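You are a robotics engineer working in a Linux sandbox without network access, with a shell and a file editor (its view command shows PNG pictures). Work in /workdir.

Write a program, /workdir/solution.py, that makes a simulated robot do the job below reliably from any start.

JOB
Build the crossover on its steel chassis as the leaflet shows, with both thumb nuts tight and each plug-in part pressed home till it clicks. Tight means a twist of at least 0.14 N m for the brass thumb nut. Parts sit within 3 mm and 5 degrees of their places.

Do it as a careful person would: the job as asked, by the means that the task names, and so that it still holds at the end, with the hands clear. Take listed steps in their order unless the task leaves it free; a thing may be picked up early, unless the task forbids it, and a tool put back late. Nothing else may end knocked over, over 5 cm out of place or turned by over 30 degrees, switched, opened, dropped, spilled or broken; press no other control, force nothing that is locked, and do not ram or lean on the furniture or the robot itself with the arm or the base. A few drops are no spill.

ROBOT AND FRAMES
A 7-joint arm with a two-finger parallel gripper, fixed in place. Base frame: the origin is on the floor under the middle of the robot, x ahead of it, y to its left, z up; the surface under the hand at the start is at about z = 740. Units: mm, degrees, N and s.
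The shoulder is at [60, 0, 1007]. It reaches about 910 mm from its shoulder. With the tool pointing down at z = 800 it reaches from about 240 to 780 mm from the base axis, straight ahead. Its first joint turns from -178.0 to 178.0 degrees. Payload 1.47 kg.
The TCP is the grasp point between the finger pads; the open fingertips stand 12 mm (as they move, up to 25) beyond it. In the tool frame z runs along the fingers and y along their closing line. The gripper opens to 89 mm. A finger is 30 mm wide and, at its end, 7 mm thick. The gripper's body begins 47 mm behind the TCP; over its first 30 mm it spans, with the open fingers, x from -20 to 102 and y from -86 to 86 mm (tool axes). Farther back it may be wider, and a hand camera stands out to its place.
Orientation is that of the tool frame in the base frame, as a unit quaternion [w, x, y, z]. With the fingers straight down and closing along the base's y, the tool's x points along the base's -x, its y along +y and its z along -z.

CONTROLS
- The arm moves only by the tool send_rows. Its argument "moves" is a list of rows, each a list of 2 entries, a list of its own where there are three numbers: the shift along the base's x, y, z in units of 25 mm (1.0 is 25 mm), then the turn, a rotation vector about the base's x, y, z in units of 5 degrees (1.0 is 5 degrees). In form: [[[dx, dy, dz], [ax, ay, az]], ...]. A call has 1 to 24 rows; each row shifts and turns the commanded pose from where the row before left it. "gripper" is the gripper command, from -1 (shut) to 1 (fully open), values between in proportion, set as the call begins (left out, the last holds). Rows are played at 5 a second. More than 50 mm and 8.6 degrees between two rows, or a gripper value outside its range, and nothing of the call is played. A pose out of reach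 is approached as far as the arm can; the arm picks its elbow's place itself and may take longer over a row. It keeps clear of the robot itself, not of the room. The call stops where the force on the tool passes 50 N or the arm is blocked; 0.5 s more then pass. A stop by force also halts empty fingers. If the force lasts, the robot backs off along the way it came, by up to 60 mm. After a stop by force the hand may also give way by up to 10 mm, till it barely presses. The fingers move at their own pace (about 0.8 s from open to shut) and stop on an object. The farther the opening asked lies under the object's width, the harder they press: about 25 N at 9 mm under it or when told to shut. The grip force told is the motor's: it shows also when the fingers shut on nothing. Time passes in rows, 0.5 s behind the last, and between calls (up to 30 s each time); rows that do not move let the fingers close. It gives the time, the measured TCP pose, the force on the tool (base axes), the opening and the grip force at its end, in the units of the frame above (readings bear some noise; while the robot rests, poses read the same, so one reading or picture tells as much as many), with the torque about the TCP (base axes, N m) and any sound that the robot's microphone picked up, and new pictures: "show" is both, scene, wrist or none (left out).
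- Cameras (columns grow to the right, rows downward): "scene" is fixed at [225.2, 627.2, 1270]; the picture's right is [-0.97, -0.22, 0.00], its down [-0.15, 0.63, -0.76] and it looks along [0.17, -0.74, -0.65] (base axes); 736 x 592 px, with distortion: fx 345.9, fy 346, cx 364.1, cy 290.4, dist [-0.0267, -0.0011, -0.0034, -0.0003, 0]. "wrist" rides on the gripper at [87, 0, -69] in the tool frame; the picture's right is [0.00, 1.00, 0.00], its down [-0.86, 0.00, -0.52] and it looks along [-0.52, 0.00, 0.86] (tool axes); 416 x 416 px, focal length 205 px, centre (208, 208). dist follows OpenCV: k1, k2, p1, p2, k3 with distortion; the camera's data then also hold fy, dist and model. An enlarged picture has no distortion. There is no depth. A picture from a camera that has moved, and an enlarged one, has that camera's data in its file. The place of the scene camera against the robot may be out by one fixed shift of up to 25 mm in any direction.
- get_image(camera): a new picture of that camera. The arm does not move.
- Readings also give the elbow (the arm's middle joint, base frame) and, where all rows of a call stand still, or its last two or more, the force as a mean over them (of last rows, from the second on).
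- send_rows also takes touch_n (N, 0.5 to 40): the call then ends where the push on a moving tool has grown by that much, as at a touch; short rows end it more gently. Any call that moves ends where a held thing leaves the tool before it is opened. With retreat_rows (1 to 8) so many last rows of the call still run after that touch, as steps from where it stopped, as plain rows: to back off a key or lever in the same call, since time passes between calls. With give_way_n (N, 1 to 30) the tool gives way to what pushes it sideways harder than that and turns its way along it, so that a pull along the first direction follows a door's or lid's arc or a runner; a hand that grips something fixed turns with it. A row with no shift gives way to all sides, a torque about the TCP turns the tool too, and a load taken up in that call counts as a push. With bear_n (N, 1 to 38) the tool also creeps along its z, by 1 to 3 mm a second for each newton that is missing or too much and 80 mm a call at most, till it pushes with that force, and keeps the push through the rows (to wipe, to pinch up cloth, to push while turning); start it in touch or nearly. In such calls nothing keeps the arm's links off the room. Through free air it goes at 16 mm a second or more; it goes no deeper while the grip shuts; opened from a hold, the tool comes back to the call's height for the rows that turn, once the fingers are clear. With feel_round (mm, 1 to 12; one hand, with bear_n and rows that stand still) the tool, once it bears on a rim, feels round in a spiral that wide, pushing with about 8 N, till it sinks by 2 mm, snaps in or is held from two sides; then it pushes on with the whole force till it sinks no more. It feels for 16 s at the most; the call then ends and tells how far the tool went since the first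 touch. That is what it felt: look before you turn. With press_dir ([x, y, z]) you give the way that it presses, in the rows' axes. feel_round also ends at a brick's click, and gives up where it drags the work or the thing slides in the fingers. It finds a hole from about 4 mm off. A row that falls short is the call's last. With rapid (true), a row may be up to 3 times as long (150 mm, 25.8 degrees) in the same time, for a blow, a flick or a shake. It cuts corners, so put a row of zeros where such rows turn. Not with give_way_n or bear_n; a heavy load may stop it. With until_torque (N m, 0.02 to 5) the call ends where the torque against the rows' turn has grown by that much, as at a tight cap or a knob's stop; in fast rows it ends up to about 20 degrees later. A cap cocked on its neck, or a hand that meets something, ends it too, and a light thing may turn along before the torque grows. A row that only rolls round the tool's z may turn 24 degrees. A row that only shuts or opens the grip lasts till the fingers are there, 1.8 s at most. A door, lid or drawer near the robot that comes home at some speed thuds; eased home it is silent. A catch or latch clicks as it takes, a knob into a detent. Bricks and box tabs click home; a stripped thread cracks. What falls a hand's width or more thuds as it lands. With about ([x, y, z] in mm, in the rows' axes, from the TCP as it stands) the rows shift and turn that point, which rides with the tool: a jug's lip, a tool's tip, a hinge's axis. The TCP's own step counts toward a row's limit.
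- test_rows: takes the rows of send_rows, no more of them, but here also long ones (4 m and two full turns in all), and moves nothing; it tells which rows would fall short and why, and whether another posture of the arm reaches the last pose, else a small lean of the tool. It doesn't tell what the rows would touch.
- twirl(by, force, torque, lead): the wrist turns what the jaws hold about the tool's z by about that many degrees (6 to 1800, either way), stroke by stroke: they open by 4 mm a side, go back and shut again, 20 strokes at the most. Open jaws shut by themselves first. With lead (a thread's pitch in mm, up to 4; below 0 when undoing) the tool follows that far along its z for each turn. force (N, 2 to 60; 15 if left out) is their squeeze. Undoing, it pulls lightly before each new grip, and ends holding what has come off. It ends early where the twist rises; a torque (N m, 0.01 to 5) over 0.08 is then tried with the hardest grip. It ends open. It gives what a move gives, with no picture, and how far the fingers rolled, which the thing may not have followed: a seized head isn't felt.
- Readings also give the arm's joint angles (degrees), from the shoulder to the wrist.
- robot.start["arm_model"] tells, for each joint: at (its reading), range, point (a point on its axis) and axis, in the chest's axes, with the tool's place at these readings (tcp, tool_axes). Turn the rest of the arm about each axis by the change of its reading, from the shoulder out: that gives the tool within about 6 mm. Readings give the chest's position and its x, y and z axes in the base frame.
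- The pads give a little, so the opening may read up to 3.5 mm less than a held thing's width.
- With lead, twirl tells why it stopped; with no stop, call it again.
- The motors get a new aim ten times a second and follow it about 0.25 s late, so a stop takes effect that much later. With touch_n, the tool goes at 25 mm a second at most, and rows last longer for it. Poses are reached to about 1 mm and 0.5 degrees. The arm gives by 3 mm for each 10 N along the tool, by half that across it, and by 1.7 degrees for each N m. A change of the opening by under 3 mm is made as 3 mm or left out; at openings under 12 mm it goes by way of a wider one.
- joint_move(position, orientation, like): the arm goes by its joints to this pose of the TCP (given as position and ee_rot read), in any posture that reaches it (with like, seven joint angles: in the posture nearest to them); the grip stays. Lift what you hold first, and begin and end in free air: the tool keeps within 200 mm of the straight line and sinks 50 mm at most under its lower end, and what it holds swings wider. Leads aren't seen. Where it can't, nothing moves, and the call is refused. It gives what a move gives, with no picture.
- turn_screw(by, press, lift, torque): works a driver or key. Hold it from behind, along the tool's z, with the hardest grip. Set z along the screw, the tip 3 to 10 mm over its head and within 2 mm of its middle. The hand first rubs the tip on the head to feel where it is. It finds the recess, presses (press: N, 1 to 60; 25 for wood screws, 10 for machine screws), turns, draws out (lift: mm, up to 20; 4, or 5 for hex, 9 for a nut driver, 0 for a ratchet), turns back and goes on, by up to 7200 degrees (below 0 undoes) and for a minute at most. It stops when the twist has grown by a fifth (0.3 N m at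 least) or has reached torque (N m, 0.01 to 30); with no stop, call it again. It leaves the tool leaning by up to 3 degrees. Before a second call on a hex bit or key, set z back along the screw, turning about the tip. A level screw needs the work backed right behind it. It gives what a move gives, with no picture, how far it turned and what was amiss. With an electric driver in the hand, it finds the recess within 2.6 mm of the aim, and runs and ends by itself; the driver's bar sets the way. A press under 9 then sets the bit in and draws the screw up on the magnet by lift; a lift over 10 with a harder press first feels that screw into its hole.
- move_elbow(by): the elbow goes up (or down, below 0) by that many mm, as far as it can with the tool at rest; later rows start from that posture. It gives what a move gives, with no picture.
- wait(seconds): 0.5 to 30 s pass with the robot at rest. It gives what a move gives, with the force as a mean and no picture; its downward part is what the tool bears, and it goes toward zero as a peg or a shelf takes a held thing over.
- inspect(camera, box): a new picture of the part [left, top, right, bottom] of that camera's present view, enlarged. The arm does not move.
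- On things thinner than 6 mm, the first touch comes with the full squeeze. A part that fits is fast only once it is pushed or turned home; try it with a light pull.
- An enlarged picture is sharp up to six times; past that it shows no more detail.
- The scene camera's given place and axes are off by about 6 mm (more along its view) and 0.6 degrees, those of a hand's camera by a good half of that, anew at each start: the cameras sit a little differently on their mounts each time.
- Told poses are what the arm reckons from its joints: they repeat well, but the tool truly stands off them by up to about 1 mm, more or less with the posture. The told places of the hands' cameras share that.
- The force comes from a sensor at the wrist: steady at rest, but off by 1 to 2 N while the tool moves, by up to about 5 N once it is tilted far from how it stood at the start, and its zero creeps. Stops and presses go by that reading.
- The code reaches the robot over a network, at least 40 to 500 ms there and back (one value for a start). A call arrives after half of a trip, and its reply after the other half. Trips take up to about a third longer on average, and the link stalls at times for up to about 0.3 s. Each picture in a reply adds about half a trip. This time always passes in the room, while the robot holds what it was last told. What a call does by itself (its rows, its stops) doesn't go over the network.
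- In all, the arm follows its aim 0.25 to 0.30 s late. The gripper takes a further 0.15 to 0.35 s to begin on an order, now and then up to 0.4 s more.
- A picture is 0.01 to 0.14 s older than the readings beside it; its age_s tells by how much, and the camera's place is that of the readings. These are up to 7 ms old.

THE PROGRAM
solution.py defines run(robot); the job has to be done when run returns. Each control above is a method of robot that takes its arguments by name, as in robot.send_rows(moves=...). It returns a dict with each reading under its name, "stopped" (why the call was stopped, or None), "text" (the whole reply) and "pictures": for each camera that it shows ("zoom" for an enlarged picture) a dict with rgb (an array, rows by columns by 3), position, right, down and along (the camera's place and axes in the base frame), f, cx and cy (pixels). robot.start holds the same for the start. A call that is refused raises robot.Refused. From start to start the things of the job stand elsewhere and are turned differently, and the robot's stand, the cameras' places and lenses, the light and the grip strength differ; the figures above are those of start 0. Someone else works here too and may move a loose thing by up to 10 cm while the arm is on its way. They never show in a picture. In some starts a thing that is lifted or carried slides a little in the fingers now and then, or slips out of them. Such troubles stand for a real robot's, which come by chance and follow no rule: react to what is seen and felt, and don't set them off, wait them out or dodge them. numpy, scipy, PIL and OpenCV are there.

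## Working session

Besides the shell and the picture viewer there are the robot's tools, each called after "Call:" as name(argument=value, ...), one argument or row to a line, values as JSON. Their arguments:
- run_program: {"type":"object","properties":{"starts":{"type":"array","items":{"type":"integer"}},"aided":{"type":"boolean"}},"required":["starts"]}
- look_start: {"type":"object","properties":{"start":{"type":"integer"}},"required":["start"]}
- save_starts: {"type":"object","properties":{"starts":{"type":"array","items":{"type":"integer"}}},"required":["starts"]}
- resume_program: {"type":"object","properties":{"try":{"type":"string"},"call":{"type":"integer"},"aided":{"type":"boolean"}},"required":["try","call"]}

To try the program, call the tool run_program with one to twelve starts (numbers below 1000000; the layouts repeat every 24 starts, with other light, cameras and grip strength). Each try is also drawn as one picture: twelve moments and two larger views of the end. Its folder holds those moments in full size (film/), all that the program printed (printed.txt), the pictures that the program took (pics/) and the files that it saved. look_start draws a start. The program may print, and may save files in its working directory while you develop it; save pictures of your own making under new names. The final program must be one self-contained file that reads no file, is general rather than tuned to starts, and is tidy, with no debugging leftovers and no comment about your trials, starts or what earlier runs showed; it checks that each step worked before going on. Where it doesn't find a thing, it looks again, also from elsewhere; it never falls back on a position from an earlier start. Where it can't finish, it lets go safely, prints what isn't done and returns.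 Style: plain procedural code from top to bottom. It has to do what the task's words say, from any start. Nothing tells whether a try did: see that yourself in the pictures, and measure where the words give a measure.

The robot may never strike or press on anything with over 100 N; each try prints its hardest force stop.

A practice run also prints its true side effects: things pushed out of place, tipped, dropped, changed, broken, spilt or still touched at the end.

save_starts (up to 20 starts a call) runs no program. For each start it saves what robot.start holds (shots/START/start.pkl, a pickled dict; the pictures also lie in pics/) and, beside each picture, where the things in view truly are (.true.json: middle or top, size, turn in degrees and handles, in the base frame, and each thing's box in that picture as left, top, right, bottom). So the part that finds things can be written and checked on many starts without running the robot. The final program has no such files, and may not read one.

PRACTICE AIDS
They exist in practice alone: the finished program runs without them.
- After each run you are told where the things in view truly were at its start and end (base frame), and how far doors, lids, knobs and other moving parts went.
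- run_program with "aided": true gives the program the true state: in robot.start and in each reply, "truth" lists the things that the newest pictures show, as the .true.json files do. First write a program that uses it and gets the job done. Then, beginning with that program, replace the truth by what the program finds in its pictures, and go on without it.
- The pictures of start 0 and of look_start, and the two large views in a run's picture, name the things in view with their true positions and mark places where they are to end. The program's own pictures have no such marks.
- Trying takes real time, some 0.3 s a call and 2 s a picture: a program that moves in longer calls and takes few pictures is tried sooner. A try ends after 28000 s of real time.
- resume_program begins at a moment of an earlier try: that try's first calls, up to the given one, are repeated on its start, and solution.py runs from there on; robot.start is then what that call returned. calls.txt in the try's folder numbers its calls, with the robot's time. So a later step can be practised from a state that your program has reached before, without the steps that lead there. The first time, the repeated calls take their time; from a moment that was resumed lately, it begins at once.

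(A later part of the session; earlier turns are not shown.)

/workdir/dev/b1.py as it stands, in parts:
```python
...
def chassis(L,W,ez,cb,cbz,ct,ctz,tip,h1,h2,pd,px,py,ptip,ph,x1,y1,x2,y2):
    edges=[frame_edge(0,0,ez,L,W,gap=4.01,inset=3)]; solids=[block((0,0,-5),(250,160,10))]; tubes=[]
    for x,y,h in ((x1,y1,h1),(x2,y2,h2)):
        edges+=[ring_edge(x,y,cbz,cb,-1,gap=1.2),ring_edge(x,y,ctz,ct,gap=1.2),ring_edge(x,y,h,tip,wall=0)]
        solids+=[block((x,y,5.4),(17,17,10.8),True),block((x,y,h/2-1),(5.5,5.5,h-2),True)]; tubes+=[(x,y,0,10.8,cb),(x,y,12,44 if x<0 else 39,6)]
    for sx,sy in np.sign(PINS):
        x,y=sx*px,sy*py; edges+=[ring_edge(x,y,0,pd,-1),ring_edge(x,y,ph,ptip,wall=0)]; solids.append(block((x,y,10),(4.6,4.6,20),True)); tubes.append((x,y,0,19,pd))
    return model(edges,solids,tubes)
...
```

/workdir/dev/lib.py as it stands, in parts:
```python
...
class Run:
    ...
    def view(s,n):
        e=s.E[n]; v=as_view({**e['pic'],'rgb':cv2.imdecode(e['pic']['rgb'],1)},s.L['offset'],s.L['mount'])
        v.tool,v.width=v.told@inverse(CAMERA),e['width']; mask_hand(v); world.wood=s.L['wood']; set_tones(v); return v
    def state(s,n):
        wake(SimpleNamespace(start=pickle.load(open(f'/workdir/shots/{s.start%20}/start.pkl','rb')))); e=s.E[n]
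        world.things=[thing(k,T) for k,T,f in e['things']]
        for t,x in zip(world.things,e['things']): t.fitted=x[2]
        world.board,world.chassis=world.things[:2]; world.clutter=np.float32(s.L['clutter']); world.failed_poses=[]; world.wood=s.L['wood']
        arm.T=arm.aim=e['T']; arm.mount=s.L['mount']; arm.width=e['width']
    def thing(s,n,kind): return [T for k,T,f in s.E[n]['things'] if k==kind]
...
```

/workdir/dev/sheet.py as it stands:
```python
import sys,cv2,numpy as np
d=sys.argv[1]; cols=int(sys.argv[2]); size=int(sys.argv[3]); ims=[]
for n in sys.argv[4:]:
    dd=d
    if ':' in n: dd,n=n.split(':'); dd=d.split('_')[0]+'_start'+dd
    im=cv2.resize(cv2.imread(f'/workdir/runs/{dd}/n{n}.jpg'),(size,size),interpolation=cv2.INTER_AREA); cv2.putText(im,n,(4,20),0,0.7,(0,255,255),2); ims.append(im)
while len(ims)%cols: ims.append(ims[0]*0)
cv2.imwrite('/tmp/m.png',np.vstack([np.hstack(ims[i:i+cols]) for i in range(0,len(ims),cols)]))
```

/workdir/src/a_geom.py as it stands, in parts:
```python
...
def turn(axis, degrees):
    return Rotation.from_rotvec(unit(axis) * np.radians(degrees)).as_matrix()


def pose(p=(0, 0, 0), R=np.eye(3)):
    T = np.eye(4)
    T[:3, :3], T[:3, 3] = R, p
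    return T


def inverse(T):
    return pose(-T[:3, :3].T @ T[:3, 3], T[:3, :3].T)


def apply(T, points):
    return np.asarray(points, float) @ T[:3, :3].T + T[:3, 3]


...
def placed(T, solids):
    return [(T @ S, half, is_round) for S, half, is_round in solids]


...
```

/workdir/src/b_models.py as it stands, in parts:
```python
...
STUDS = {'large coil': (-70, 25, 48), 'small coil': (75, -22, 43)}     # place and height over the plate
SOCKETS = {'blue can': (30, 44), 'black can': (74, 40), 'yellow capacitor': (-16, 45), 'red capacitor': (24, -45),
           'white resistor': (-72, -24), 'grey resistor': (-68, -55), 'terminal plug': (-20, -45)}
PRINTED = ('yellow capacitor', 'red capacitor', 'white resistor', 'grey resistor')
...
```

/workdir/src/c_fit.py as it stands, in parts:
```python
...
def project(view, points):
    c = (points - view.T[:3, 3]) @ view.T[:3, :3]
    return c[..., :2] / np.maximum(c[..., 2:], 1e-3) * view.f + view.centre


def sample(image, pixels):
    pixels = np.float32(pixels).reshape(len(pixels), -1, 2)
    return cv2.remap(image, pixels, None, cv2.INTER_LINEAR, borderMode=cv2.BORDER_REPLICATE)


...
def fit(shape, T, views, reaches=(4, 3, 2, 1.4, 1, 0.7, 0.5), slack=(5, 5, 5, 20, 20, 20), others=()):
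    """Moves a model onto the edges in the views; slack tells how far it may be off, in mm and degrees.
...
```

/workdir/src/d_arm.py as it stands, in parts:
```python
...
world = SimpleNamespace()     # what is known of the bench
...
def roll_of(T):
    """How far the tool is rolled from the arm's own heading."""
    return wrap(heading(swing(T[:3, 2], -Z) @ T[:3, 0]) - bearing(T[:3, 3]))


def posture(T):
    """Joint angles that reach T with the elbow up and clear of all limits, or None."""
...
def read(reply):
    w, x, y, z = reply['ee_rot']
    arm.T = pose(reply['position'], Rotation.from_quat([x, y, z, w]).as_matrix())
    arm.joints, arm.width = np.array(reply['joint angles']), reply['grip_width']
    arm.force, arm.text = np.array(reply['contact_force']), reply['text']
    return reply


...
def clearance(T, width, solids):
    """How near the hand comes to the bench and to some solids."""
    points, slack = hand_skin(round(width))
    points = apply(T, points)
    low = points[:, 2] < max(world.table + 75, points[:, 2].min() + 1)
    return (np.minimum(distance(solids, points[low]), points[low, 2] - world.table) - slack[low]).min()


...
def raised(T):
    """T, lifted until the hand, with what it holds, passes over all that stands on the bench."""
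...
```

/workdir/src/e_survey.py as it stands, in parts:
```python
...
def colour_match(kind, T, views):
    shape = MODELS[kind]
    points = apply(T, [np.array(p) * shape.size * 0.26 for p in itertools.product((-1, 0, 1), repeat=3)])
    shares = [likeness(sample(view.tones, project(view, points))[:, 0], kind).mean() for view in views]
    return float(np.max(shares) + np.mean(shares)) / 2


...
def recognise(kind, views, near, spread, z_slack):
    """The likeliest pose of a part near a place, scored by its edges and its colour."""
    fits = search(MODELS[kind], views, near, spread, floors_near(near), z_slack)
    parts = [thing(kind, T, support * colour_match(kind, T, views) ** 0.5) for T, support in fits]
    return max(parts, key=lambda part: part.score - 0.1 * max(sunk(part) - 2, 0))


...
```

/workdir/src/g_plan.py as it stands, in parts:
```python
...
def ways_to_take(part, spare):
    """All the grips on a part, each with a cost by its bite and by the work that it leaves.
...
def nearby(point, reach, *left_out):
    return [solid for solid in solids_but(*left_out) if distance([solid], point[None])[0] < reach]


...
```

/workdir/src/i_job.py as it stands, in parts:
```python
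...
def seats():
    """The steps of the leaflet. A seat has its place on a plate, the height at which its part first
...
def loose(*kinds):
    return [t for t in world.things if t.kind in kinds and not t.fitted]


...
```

View /tmp/m.png

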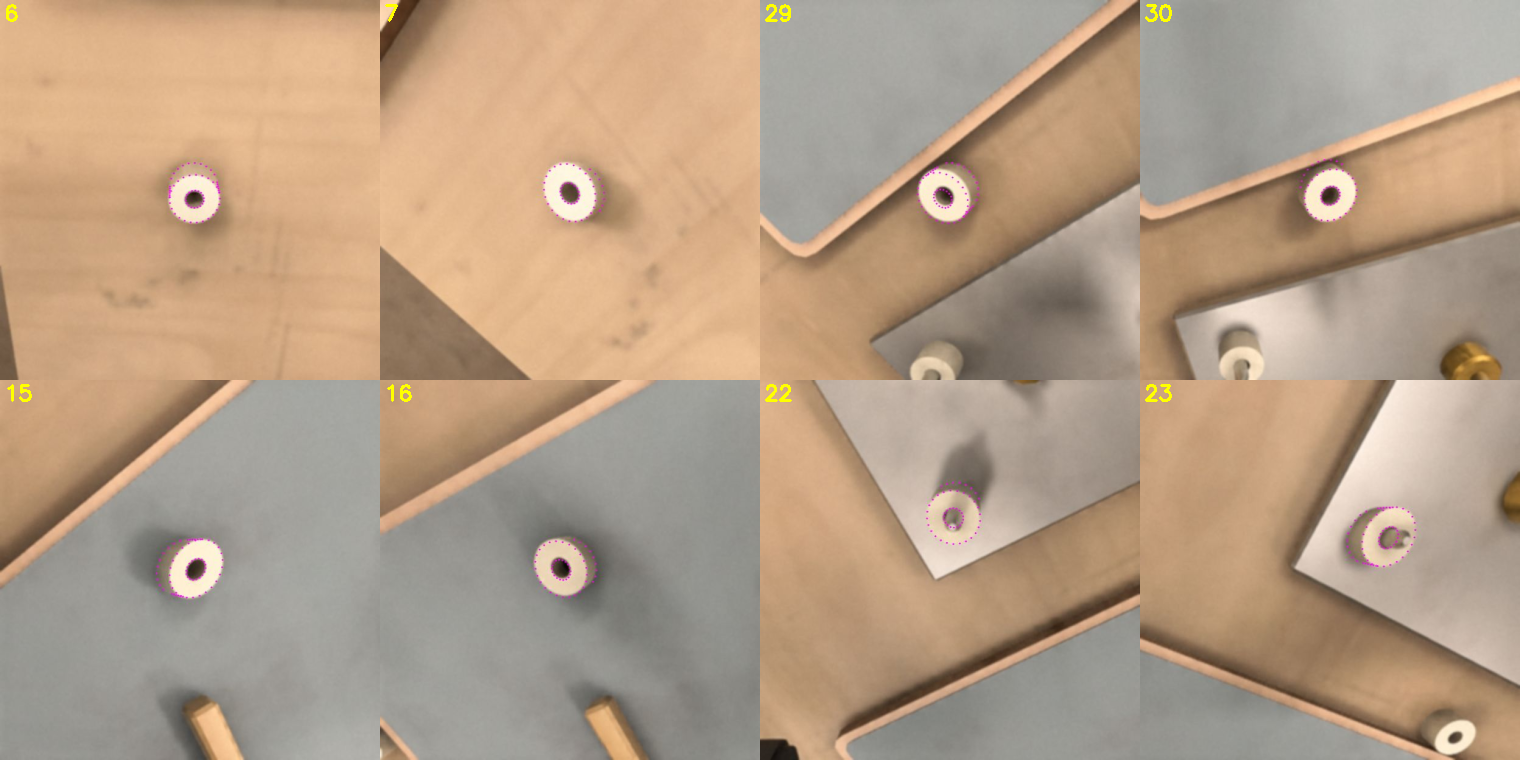

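```bash
cd /workdir && cat > dev/x1.py <<'EOF'
exec(open('/workdir/dev/lib.py').read())
import re,os
rows=[]
for name in sys.argv[2:]:
    R=Run(name)
    for l in open(f'/workdir/runs/{name}/trace.txt'):
        m=re.match(r'\* (\d+) examine (.+?) ([\d.]+) \[(.+?)\]',l)
        if not m or not re.match(sys.argv[1],m[2]): continue
        n=int(m[1]); ns=[k for k in R.E if k<=n][-2:]; R.state(n if n in R.E else ns[-1]); views=[R.view(k) for k in ns]
        kind=m[2]; p=np.array(m[4].split(),float)
        near=min(R.thing(ns[-1],kind),key=lambda T:np.linalg.norm(T[:3,3]-p))[:3,3]
        t=recognise(kind,views,near,13.5,1.0); c=colour_match(kind,t.T,views)
        sup=fit(t.shape,t.T,views,(0.5,),(3,3,1,20,20,20))[1]
        pts=apply(t.T,[np.array(q)*t.shape.size*0.26 for q in itertools.product((-1,0,1),repeat=3)])
        tn=[np.median(sample(v.tones,project(v,pts))[:,0],0) for v in views]
        print(name[2:],n,kind[:9],'was',m[3],'now %.2f sup %.2f col %.2f'%(t.score,sup,c),t.T[:3,3].round(),*[x.round(2) for x in tn])
EOF
export OMP_NUM_THREADS=1 OPENBLAS_NUM_THREADS=1; (python3 dev/x1.py spacer 014_start2 014_start12 013_start10 > /tmp/a.txt &  python3 dev/x1.py spacer 013_start7 013_start13 013_start18 > /tmp/b.txt; wait); cat /tmp/a.txt /tmp/b.txt
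```

```text
4_start2 62 spacer was 0.28 now 0.28 sup 0.50 col 0.32 [485. 391. 746.] [-0.14 -0.18  0.34] [-0.14 -0.18  0.36]
4_start2 70 spacer was 0.48 now 0.46 sup 0.66 col 0.49 [500. 254. 746.] [-0.14 -0.18  0.37] [-0.14 -0.12  0.36]
4_start2 92 spacer was 0.38 now 0.37 sup 0.53 col 0.53 [580. 286. 755.] [-0.14 -0.18  0.4 ] [-0.11 -0.09  0.24]
4_start2 117 spacer was 0.36 now 0.41 sup 0.55 col 0.54 [682. 120. 758.] [-0.1  -0.09  0.13] [-0.1  -0.09  0.27]
4_start2 161 spacer was 0.22 now 0.22 sup 0.41 col 0.31 [607. 171. 747.] [-0.14 -0.18  0.45] [-0.14 -0.18  0.39]
4_start2 169 spacer was 0.35 now 0.35 sup 0.61 col 0.32 [485. 391. 747.] [-0.14 -0.18  0.38] [-0.14 -0.18  0.35]
4_start12 40 spacer was 0.37 now 0.35 sup 0.42 col 0.71 [664. 246. 754.] [-0.11 -0.11  0.43] [-0.11 -0.09  0.38]
4_start12 86 spacer was 0.38 now 0.37 sup 0.69 col 0.30 [524. 397. 747.] [-0.14 -0.18  0.38] [-0.14 -0.18  0.36]
4_start12 108 spacer was 0.47 now 0.47 sup 0.63 col 0.55 [548. 294. 754.] [-0.11 -0.09  0.37] [-0.14 -0.18  0.41]
4_start12 132 spacer was 0.11 now 0.12 sup 0.20 col 0.35 [697. 196. 759.] [-0.13 -0.17 -0.11] [-0.12 -0.17  0.04]
4_start12 162 spacer was 0.39 now 0.39 sup 0.54 col 0.54 [439. 416. 746.] [-0.1  -0.09  0.34] [-0.14 -0.18  0.32]
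4_start12 172 spacer was 0.00 now 0.00 sup 0.07 col 0.00 [428. 410. 750.] [ 0.    0.01 -0.01] [ 0.   -0.   -0.02]
3_start10 40 spacer was 0.08 now 0.08 sup 0.13 col 0.39 [910. -69. 750.] [-0.12 -0.17  0.21] [-0.   -0.01 -0.04]
3_start7 64 spacer was 0.52 now 0.52 sup 0.69 col 0.57 [577. 283. 745.] [-0.11 -0.1   0.38] [-0.14 -0.18  0.36]
3_start7 105 spacer was 0.54 now 0.54 sup 0.79 col 0.48 [431. 296. 746.] [-0.12 -0.12  0.34] [-0.16 -0.18  0.37]
3_start7 127 spacer was 0.52 now 0.51 sup 0.63 col 0.66 [568. 602. 746.] [-0.12 -0.1   0.41] [-0.13 -0.11  0.47]
3_start7 149 spacer was 0.45 now 0.45 sup 0.64 col 0.51 [433. 308. 746.] [-0.12 -0.1   0.09] [-0.14 -0.14  0.39]
3_start7 174 spacer was 0.57 now 0.57 sup 0.67 col 0.71 [598. 364. 752.] [-0.12 -0.11  0.46] [-0.11 -0.11  0.33]
3_start7 192 spacer was 0.48 now 0.47 sup 0.61 col 0.59 [597. 363. 753.] [-0.14 -0.18  0.47] [-0.13 -0.12  0.4 ]
3_start7 206 spacer was 0.00 now 0.00 sup 0.05 col 0.00 [609. 349. 756.] [-0.22 -0.23 -0.17] [-0.2  -0.23 -0.  ]
3_start7 214 spacer was 0.45 now 0.44 sup 0.57 col 0.60 [666. 373. 753.] [-0.11 -0.1   0.29] [-0.14 -0.18  0.4 ]
3_start7 232 spacer was 0.53 now 0.52 sup 0.76 col 0.46 [432. 309. 746.] [-0.11 -0.1   0.1 ] [-0.14 -0.18  0.35]
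3_start7 257 spacer was 0.13 now 0.14 sup 0.20 col 0.50 [840. -80. 748.] [-0.11 -0.15  0.17] [-0.11 -0.15 -0.17]
3_start7 269 spacer was 0.27 now 0.26 sup 0.31 col 0.73 [839. -72. 748.] [-0.12 -0.16  0.24] [-0.11 -0.15  0.27]
3_start7 283 spacer was 0.21 now 0.21 sup 0.25 col 0.77 [849. -62. 748.] [-0.12 -0.15  0.3 ] [-0.11 -0.15  0.3 ]
3_start7 297 spacer was 0.14 now 0.14 sup 0.17 col 0.78 [860. -61. 748.] [-0.11 -0.15  0.21] [-0.12 -0.14  0.25]
3_start7 307 spacer was 0.14 now 0.14 sup 0.20 col 0.55 [856. -80. 748.] [-0.11 -0.14 -0.23] [-0.11 -0.14  0.17]
3_start7 319 spacer was 0.15 now 0.16 sup 0.19 col 0.73 [854. -70. 748.] [-0.12 -0.14  0.31] [-0.12 -0.15  0.08]
3_start7 330 spacer was 0.15 now 0.15 sup 0.17 col 0.82 [859. -63. 748.] [-0.12 -0.15  0.34] [-0.12 -0.14  0.26]
3_start13 40 spacer was 0.70 now 0.69 sup 0.82 col 0.72 [550. 242. 746.] [-0.11 -0.11  0.46] [-0.11 -0.11  0.38]
3_start13 63 spacer was 0.63 now 0.62 sup 0.74 col 0.71 [508. 441. 746.] [-0.11 -0.1   0.41] [-0.12 -0.11  0.44]
3_start13 88 spacer was 0.67 now 0.66 sup 0.79 col 0.71 [523. 325. 746.] [-0.11 -0.11  0.4 ] [-0.11 -0.11  0.49]
3_start13 112 spacer was 0.75 now 0.75 sup 0.87 col 0.73 [433. 400. 746.] [-0.11 -0.1   0.37] [-0.11 -0.11  0.4 ]
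3_start18 78 spacer was 0.55 now 0.55 sup 0.63 col 0.75 [482. 637. 746.] [-0.1  -0.12  0.31] [-0.11 -0.12  0.26]
3_start18 96 spacer was 0.35 now 0.35 sup 0.49 col 0.51 [373. 344. 746.] [-0.11 -0.11  0.15] [-0.14 -0.18  0.32]
3_start18 121 spacer was 0.46 now 0.45 sup 0.58 col 0.60 [549. 415. 755.] [-0.11 -0.12  0.42] [-0.12 -0.1  -0.14]
3_start18 145 spacer was 0.28 now 0.27 sup 0.52 col 0.30 [550. 414. 755.] [-0.14 -0.16  0.37] [-0.14 -0.18  0.39]
3_start18 216 spacer was 0.48 now 0.48 sup 0.56 col 0.74 [531. 459. 748.] [-0.12 -0.13  0.38] [-0.11 -0.11  0.38]
3_start18 240 spacer was 0.43 now 0.47 sup 0.55 col 0.78 [528. 504. 748.] [-0.11 -0.12  0.39] [-0.13 -0.18  0.36]
3_start18 260 spacer was 0.46 now 0.46 sup 0.59 col 0.59 [373. 295. 745.] [-0.11 -0.11  0.22] [-0.14 -0.18  0.36]
```

```bash
cd /workdir && export OMP_NUM_THREADS=1 OPENBLAS_NUM_THREADS=1; (python3 dev/x1.py '(?!spacer)' 014_start2 014_start12 > /tmp/a.txt &  python3 dev/x1.py '(?!spacer)' 014_start4 013_start13 013_start18 > /tmp/b.txt; wait); cat /tmp/a.txt /tmp/b.txt | sed 's/\[.*//; s/start//; s/was [0-9.]* //' | sort -k3,4 | pr -2 -t -w 130
```

```text
3_13 374 black can now 0.40 sup 0.45 col 0.78			 4_2 275 red capac now 0.48 sup 0.54 col 0.78
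3_13 330 blue can now 0.44 sup 0.46 col 0.87			 4_2 297 red capac now 0.59 sup 0.64 col 0.87
3_13 350 blue can now 0.41 sup 0.59 col 0.50			 4_2 325 red capac now 0.47 sup 0.56 col 0.70
4_12 343 grey resi now 0.37 sup 0.45 col 0.72			 4_4 369 red capac now 0.50 sup 0.63 col 0.61
4_12 365 grey resi now 0.42 sup 0.56 col 0.56			 4_4 391 red capac now 0.70 sup 0.73 col 0.92
4_2 397 grey resi now 0.32 sup 0.45 col 0.44			 3_13 211 small coi now 0.72 sup 0.77 col 0.88
4_2 420 grey resi now 0.43 sup 0.57 col 0.58			 3_13 229 small coi now 0.46 sup 0.51 col 0.81
4_4 461 grey resi now 0.52 sup 0.60 col 0.74			 3_18 337 small coi now 0.58 sup 0.63 col 0.84
4_4 482 grey resi now 0.51 sup 0.60 col 0.72			 4_12 391 terminal  now 0.43 sup 0.55 col 0.60
3_13 186 large coi now 0.73 sup 0.78 col 0.88			 4_12 412 terminal  now 0.44 sup 0.52 col 0.74
3_18 315 large coi now 0.65 sup 0.72 col 0.82			 4_2 455 terminal  now 0.31 sup 0.35 col 0.74
3_13 254 nut now 0.50 sup 0.56 col 0.81				 4_2 477 terminal  now 0.60 sup 0.69 col 0.76
3_13 282 nut now 0.54 sup 0.60 col 0.82				 4_4 508 terminal  now 0.50 sup 0.52 col 0.94
3_13 302 nut now 0.48 sup 0.53 col 0.82				 4_4 531 terminal  now 0.52 sup 0.63 col 0.68
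3_18 362 nut now 0.49 sup 0.54 col 0.80				 4_12 309 white res now 0.04 sup 0.17 col 0.06
3_18 388 nut now 0.42 sup 0.49 col 0.73				 4_12 317 white res now 0.41 sup 0.50 col 0.70
3_18 407 nut now 0.34 sup 0.47 col 0.49				 4_2 351 white res now 0.46 sup 0.60 col 0.60
3_18 429 nut now 0.53 sup 0.64 col 0.70				 4_2 374 white res now 0.67 sup 0.73 col 0.84
3_18 453 nut now 0.13 sup 0.15 col 0.57				 4_4 415 white res now 0.36 sup 0.42 col 0.72
3_18 457 nut now 0.13 sup 0.21 col 0.40				 4_4 437 white res now 0.58 sup 0.66 col 0.77
3_18 461 nut now 0.14 sup 0.19 col 0.56				 4_12 212 yellow ca now 0.45 sup 0.53 col 0.72
3_18 465 nut now 0.10 sup 0.19 col 0.31				 4_12 235 yellow ca now 0.43 sup 0.46 col 0.90
3_18 473 nut now 0.12 sup 0.18 col 0.45				 4_2 226 yellow ca now 0.34 sup 0.43 col 0.62
3_18 481 nut now 0.12 sup 0.19 col 0.38				 4_2 249 yellow ca now 0.35 sup 0.38 col 0.89
4_12 261 red capac now 0.60 sup 0.74 col 0.67			 4_4 322 yellow ca now 0.44 sup 0.52 col 0.75
4_12 283 red capac now 0.50 sup 0.56 col 0.80			 4_4 344 yellow ca now 0.43 sup 0.49 col 0.82
```

```bash
cd /workdir && for s in 2 12; do echo == $s; grep '^\*' runs/014_start$s/trace.txt | awk '/plan board/{n++} n>=1' | grep -v " plate \| grip \| hover \| examine " | cut -c1-130 | sed 's/0\.00/0/g; s/capacitor/cap/; s/resistor/res/' ; done
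```

```text
== 2
* 198 plan board [-0 -0.01 1.00] 3.2 True 0 74.9 0.39
* 210 hold board 0.63 [0.05 -0.03 -0.07] [0.05 0.02 0.09] pic[43]
* 215 down 0.03 [0.08 -0.65] [0.20 0 -0.20]
* 222 home board 0.62 [-0.25 0.22 0.46] 0.50 pic[44, 45]
* 226 plan yellow cap [-0.15 -0.99 -0] 16.9 False 62.0 -71.9 25.0
* 240 put yellow cap [419.8 -280.2 755.0] 0.66
* 249 plan yellow cap [0 0 1.00] 2.71 True 0 23.4 0
* 261 hold yellow cap 0.63 [-0.31 0.01 -0.12] [-0 0.08 0] pic[52]
* 266 down 1.03 [0.17 0.17] [0.10 0.40 0.40]
* 267 pressed True 0.03 [-1.93 -1.03] [1.20 0.40 -0.50]
* 271 home yellow cap 0.65 [-0.83 -0.08 0.69] 0.31 pic[55]
* 275 plan red cap [-0.94 -0.34 -0] 17.8 False 62.0 -122.8 17.0
* 288 put red cap [431.9 -304.7 754.0] 0.73
* 297 plan red cap [0 0 1.00] 2.85 True 0 39.4 0
* 309 hold red cap 0.63 [-0.45 0.02 -0.39] [-0 6.9 0] pic[62]
* 309 SETBACK the red cap sits askew in the fingers
* 314 put red cap [419.9 320.1 752.0] -0.05
* 321 sight board 0.57 2 [617.0 17.5 767.8] [-0.68 -0.12 0.57] 87.1 [-0 -0 1.00] pic[63, 64]
* 325 plan red cap [0 -0 1.00] 2.50 True 0 3.8 0
* 337 hold red cap 0.53 [-0.38 0.02 -0.05] [-0 1.40 0] pic[68]
* 342 down 3.5 [0.38 0.37] [0.20 0.50 -0.40]
* 343 pressed True -0.51 [1.88 1.07] [-1.20 0.60 0.60]
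* 347 home red cap 0.39 [0.72 -0.01 -0.66] 0.25 pic[71]
* 351 plan white res [-0.51 0.85 0.11] 18.0 False 62.0 141.4 9.0
* 365 put white res [432.0 -304.2 752.9] 2.20
* 374 plan white res [0 0 1.00] 3.5 True 0 38.4 0
* 386 hold white res 0.67 [-0.06 0.01 -0.01] [0 -0.25 0] pic[78]
* 388 down 0.72 [-0.37 -0.60] [0.20 -0.40 0.30]
* 389 pressed True -0.58 [-1.97 -0.30] [0.90 0.50 0.20]
* 393 home white res 0.49 [-0.79 0.05 -0.86] 0.32 pic[81]
* 397 plan grey res [-0.28 0.96 -0] 19.1 False 62.0 136.3 9.0
* 411 put grey res [431.8 -304.0 752.4] 1.31
* 420 plan grey res [-0 -0 1.00] 3.3 True 0 38.9 0
* 432 hold grey res 0.67 [-0.15 0.03 2.93] [-0 0.64 0] pic[88]
* 437 down 0.89 [0.46 -0.40] [-0.20 0.30 1.00]
* 439 pressed False 0.79 [1.56 0.70] [-3.8 -1.80 5.7]
* 444 hold grey res 0.67 [0.04 0.01 -0] [-0 0.23 0] pic[91]
* 446 down 0.99 [-0.08 -0.26] [-0.30 0.50 1.30]
* 447 pressed True -0.41 [-1.78 -0.66] [1.90 0.30 0.50]
* 451 home grey res 0.65 [-0.71 -0.05 0.47] 0.26 pic[94]
* 455 plan terminal plug [0.92 0.39 -0] 19.8 False 62.0 48.2 9.0
* 468 put terminal plug [431.9 -304.2 753.1] 0.47
* 477 plan terminal plug [-0 0 1.00] 2.78 True 0 38.4 0
* 489 hold terminal plug 0.72 [0.07 0 -0.28] [0 0.32 -0] pic[101]
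* 494 down 4.0 [0.22 0.14] [-0.10 0.30 -0.20]
* 495 pressed True 0.50 [0.42 0.54] [-0.60 0 0.40]
* 499 home terminal plug 0.78 [0.23 0.05 0.36] 0.07 pic[104]
* 500 cpu 50.4
== 12
* 184 plan board [-0 0 1.00] 3.3 True 0 62.1 0.26
* 196 hold board 0.61 [-0.38 0.32 0.23] [-0.06 0.28 0.15] pic[39]
* 201 down 0.40 [0.20 0.09] [-0.10 0 -0.20]
* 208 home board 0.56 [1.27 0.52 -0.08] 0.33 pic[40, 41]
* 212 plan yellow cap [-0.28 0.96 -0.05] 17.8 False 62.0 127.7 28.2
* 226 put yellow cap [420.6 -267.9 755.5] 0.53
* 235 plan yellow cap [0 -0 1.00] 2.69 True 0 21.2 0
* 247 hold yellow cap 0.54 [0.76 0.05 -2.51] [-0 0.04 0] pic[48]
* 252 down 6.9 [0.42 -0.57] [-0.10 -0.20 0.20]
* 253 pressed True 2.83 [-0.68 -0.77] [-0.70 -0.30 0.80]
* 257 home yellow cap 0.91 [-0.09 -0.03 0.79] 0.08 pic[51]
* 261 plan red cap [-0.87 -0.49 0] 17.9 False 62.0 -125.0 17.0
* 274 put red cap [443.7 -280.7 753.4] 0.18
* 283 plan red cap [0 0 1.00] 2.82 True 0 36.0 0
* 295 hold red cap 0.58 [-0.20 0.03 -0.08] [-0 0.28 0] pic[58]
* 300 down 4.2 [0.04 0.22] [-0.50 0.20 -0.20]
* 301 pressed True 0.20 [-1.46 0.52] [-0.60 -0.10 0.60]
* 305 home red cap 0.76 [-0.41 0.01 -0.51] 0.18 pic[61]
* 309 SETBACK the white res is not where it was
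* 317 plan white res [0 0 1.00] 3.6 True 0 -75.3 0
* 329 hold white res 0.62 [2.65 -0.01 -3.1] [0 1.44 -0] pic[67]
* 334 down 8.0 [0.22 -0.35] [-0.60 0.30 -0.10]
* 335 pressed True 3.1 [0.92 -2.65] [-0.50 0.20 1.90]
* 339 home white res 0.78 [0.61 0.05 0.05] 0.27 pic[70]
* 343 plan grey res [1.00 -0.04 -0.07] 18.4 False 62.0 13.7 17.3
* 356 put grey res [420.5 -267.8 753.9] 3.1
* 365 plan grey res [0 -0 1.00] 2.78 True 0 17.7 0
* 377 hold grey res 0.61 [0.65 0.02 -2.51] [-0 0.08 0] pic[77]
* 382 down 3.7 [-0.30 -0.57] [-0.70 -0.20 0.70]
* 383 pressed True 2.33 [-1.90 -1.47] [-0.90 0.60 0]
* 387 home grey res 0.62 [-0.72 -0.08 -0.16] 0.25 pic[80]
* 391 plan terminal plug [0.57 0.82 0] 17.0 False 62.0 75.5 25.0
* 403 put terminal plug [444.2 -279.4 752.6] 1.68
* 412 plan terminal plug [-0 0 1.00] 2.77 True 0 36.6 0
* 424 hold terminal plug 0.67 [0.01 -0 -0.30] [-0 -0.02 0] pic[87]
* 429 down 1.82 [0.28 0.07] [-1.20 0.70 1.80]
* 430 pressed True 0.62 [1.48 1.37] [-1.60 0.30 1.30]
* 434 home terminal plug 0.56 [0.68 -0 0.84] 0.22 pic[90]
* 435 cpu 46.8
```

```bash
cd /workdir && grep -h "bear_n" runs/014_start{2,12}/trace.txt | sed 's/ j\[[^]]*\]//; s/.moves.: 6, //; s/, .feel_round.*}//; s/ m\[[^]]*\]//' | cut -c1-330 | head -8; python3 dev/sheet.py 014_start2 4 380 95 96 98 99 104 12:81 12:84 12:90; ls *.png dev/*.png 2>/dev/null | head
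```

```text
267 462.3 send_rows {'bear_n': 26 p[570.0, 3.4, 802.4] f[1.2, 0.4, -0.5] w18.0 ['mean force: [-0.66, 0.13, 7.88]', 'the tool went since the first touch: [-2.2, -1.0, -1.1]', 'heard: snap', 'stopped in row 6: it sank and bears again, or is held from two sides; the commanded pose is now the measured one']
343 605.9 send_rows {'bear_n': 26 p[664.2, 38.9, 803.0] f[-1.2, 0.6, 0.6] w14.8 ['mean force: [-1.8, 0.94, 8.23]', 'the tool went since the first touch: [1.1, 0.8, -1.2]', 'heard: snap', 'stopped in row 6: it sank and bears again, or is held from two sides; the commanded pose is now the measured one']
389 699.7 send_rows {'bear_n': 26 p[636.4, -55.8, 801.1] f[0.9, 0.5, 0.2] w13.2 ['mean force: [-0.12, -0.21, 7.64]', 'the tool went since the first touch: [-2.0, 0.5, -1.1]', 'heard: snap', 'stopped in row 6: it sank and bears again, or is held from two sides; the commanded pose is now the measured one']
438 805.7 send_rows {'bear_n': 26 p[669.7, -51.1, 805.3] f[-6.7, -1.2, 10.4] w12.8 ['mean force: [-0.92, -0.68, 7.35]', 'the tool went since the first touch: [1.1, 0.9, -0.2]']
447 824.5 send_rows {'bear_n': 30 p[667.6, -51.8, 804.3] f[1.9, 0.3, 0.5] w13.2 ['mean force: [-0.8, 0.34, 7.59]', 'the tool went since the first touch: [-2.1, -0.4, -1.0]', 'heard: snap', 'stopped in row 6: it sank and bears again, or is held from two sides; the commanded pose is now the measured one']
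495 919.5 send_rows {'bear_n': 26 p[661.0, -3.2, 801.7] f[-0.6, 0.0, 0.4] w16.8 ['mean force: [-1.36, -1.08, 7.95]', 'the tool went since the first touch: [-0.3, 0.6, -1.1]', 'heard: snap', 'stopped in row 6: it sank and bears again, or is held from two sides; the commanded pose is now the measured one']
123 203.1 send_rows {'bear_n': 8 p[709.3, -26.4, 777.9] f[-0.4, -0.6, 0.6] w15.1 ['mean force: [-1.48, -0.43, 6.08]', 'the tool went since the first touch: [-1.9, 0.2, -0.4]', 'stopped in row 6: it sank and bears again, or is held from two sides; the commanded pose is now the measured one']
253 392.2 send_rows {'bear_n': 26 p[684.0, 90.6, 803.0] f[-0.7, -0.3, 0.8] w17.9 ['mean force: [-3.37, -0.94, 9.54]', 'the tool went since the first touch: [-1.1, -0.3, -3.9]', 'heard: snap', 'stopped in row 6: it sank and bears again, or is held from two sides; the commanded pose is now the measured one']
```

View /tmp/m.png

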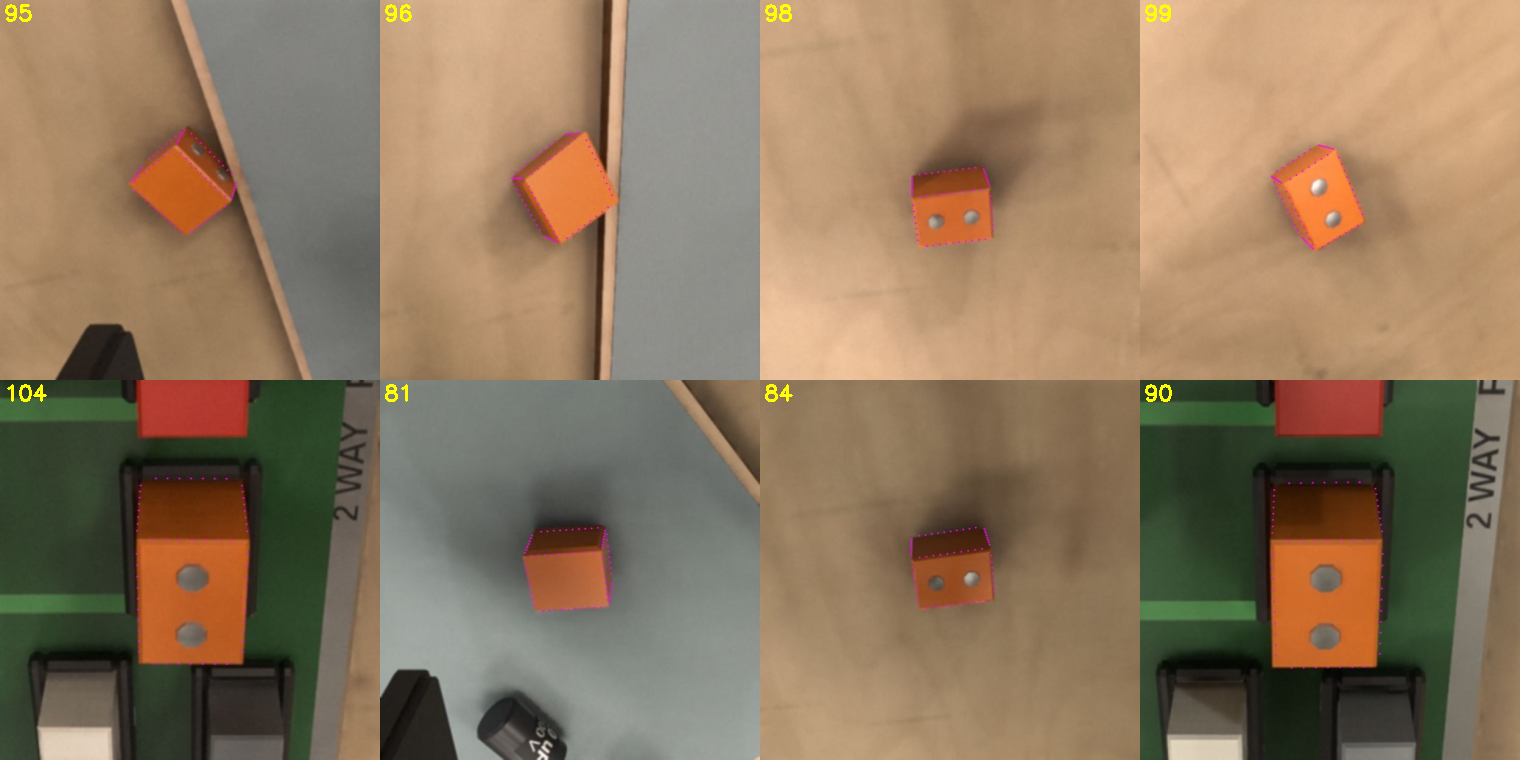

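```bash
cd /workdir && cat > /tmp/x.py <<'EOF'
exec(open('/workdir/dev/lib.py').read())
R=Run('014_start4'); R.state(83)
seat=seats()[1]; part=min(loose('spacer'),key=lambda t:np.linalg.norm(t.T[:2,3]-(420,320)))
print(world.chassis.T[:3,3],apply(seat.plate.T,seat.place),[(t.kind,t.T[:3,3].round(),t.fitted) for t in world.things if t.kind in('spacer','board','board rest')])
plan=[p for p in ways_to_take(part,2) if p.direct][0]
hold=inverse(plan.T)@part.T
solids=nearby(apply(seat.plate.T, seat.place), 170, part)
for spin in range(0,360,45):
    T=seat.plate.T@pose(seat.place,turn(Z,spin))@inverse(hold)
    print(spin,round(clearance(T,24,solids),1),posture(T),posture(raised(T)) is not None,round(roll_of(T)))
EOF
python3 /tmp/x.py
```

```text
[636.56 167.3  751.17] [680.32 280.04 757.17] [('board', array([625., 494., 764.]), False), ('board rest', array([671., 451., 748.]), False), ('spacer', array([711.,  72., 757.]), True), ('spacer', array([420., 320., 746.]), False), ('spacer', array([563., 432., 754.]), False), ('spacer', array([813., -94., 750.]), False)]
0 -10.1 [ 24.29  54.9    0.    65.55   0.    59.55 -15.01] True 15
45 -9.9 [ 24.29  54.89   0.    65.56   0.    59.55 -60.01] True 60
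90 -8.8 [  24.28   54.89    0.     65.56    0.     59.55 -105.01] True 105
135 -4.5 [  24.28   54.9     0.     65.54    0.     59.56 -150.02] True 150
180 -10.1 None False -165
225 -9.9 [ 24.29  54.91   0.    65.52   0.    59.57 119.99] True -120
270 -8.8 [24.29 54.91  0.   65.52  0.   59.56 74.99] True -75
315 -4.5 [24.29 54.9   0.   65.54  0.   59.56 29.99] True -30
```

```bash
cd /workdir && cat >> /tmp/x.py <<'EOF'
T=seat.plate.T@pose(seat.place)@inverse(hold)
for t in world.things:
    c=clearance(T,24,placed(t.T,t.shape.solids))
    if c<5: print(t.kind,c,t.T[:3,3],t.T[:3,2])
print(R.notes[1])
EOF
python3 /tmp/x.py | tail -4 | cut -c1-600
```

```text
315 -4.5 [24.29 54.9   0.   65.54  0.   59.56 29.99] True -30
chassis 3.07278746848624 [636.56 167.3  751.17] [-0. -0.  1.]
small coil -10.143158816166324 [652.03 285.54 770.98] [ 0.15 -0.98 -0.09]
['*', '32', 'found', '((board', '0.29)', '(chassis', '0.40)', '(parts', 'mat', '0.30)', '(board', 'rest', '0.14)', '(grey', 'resistor', '0.63)', '(yellow', 'capacitor', '0.55)', '(spacer', '0.52)', '(red', 'capacitor', '0.51)', '(large', 'coil', '0.50)', '(nut', '0.46)', '(spacer', '0.46)', '(nut', '0.43)', '(spacer', '0.43)', '(terminal', 'plug', '0.42)', '(white', 'resistor', '0.36)', '(blue', 'can', '0.35)', '(black', 'can', '0.31)', '(small', 'coil', '0.23)', '(spacer', '0.22))', '{}']
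```

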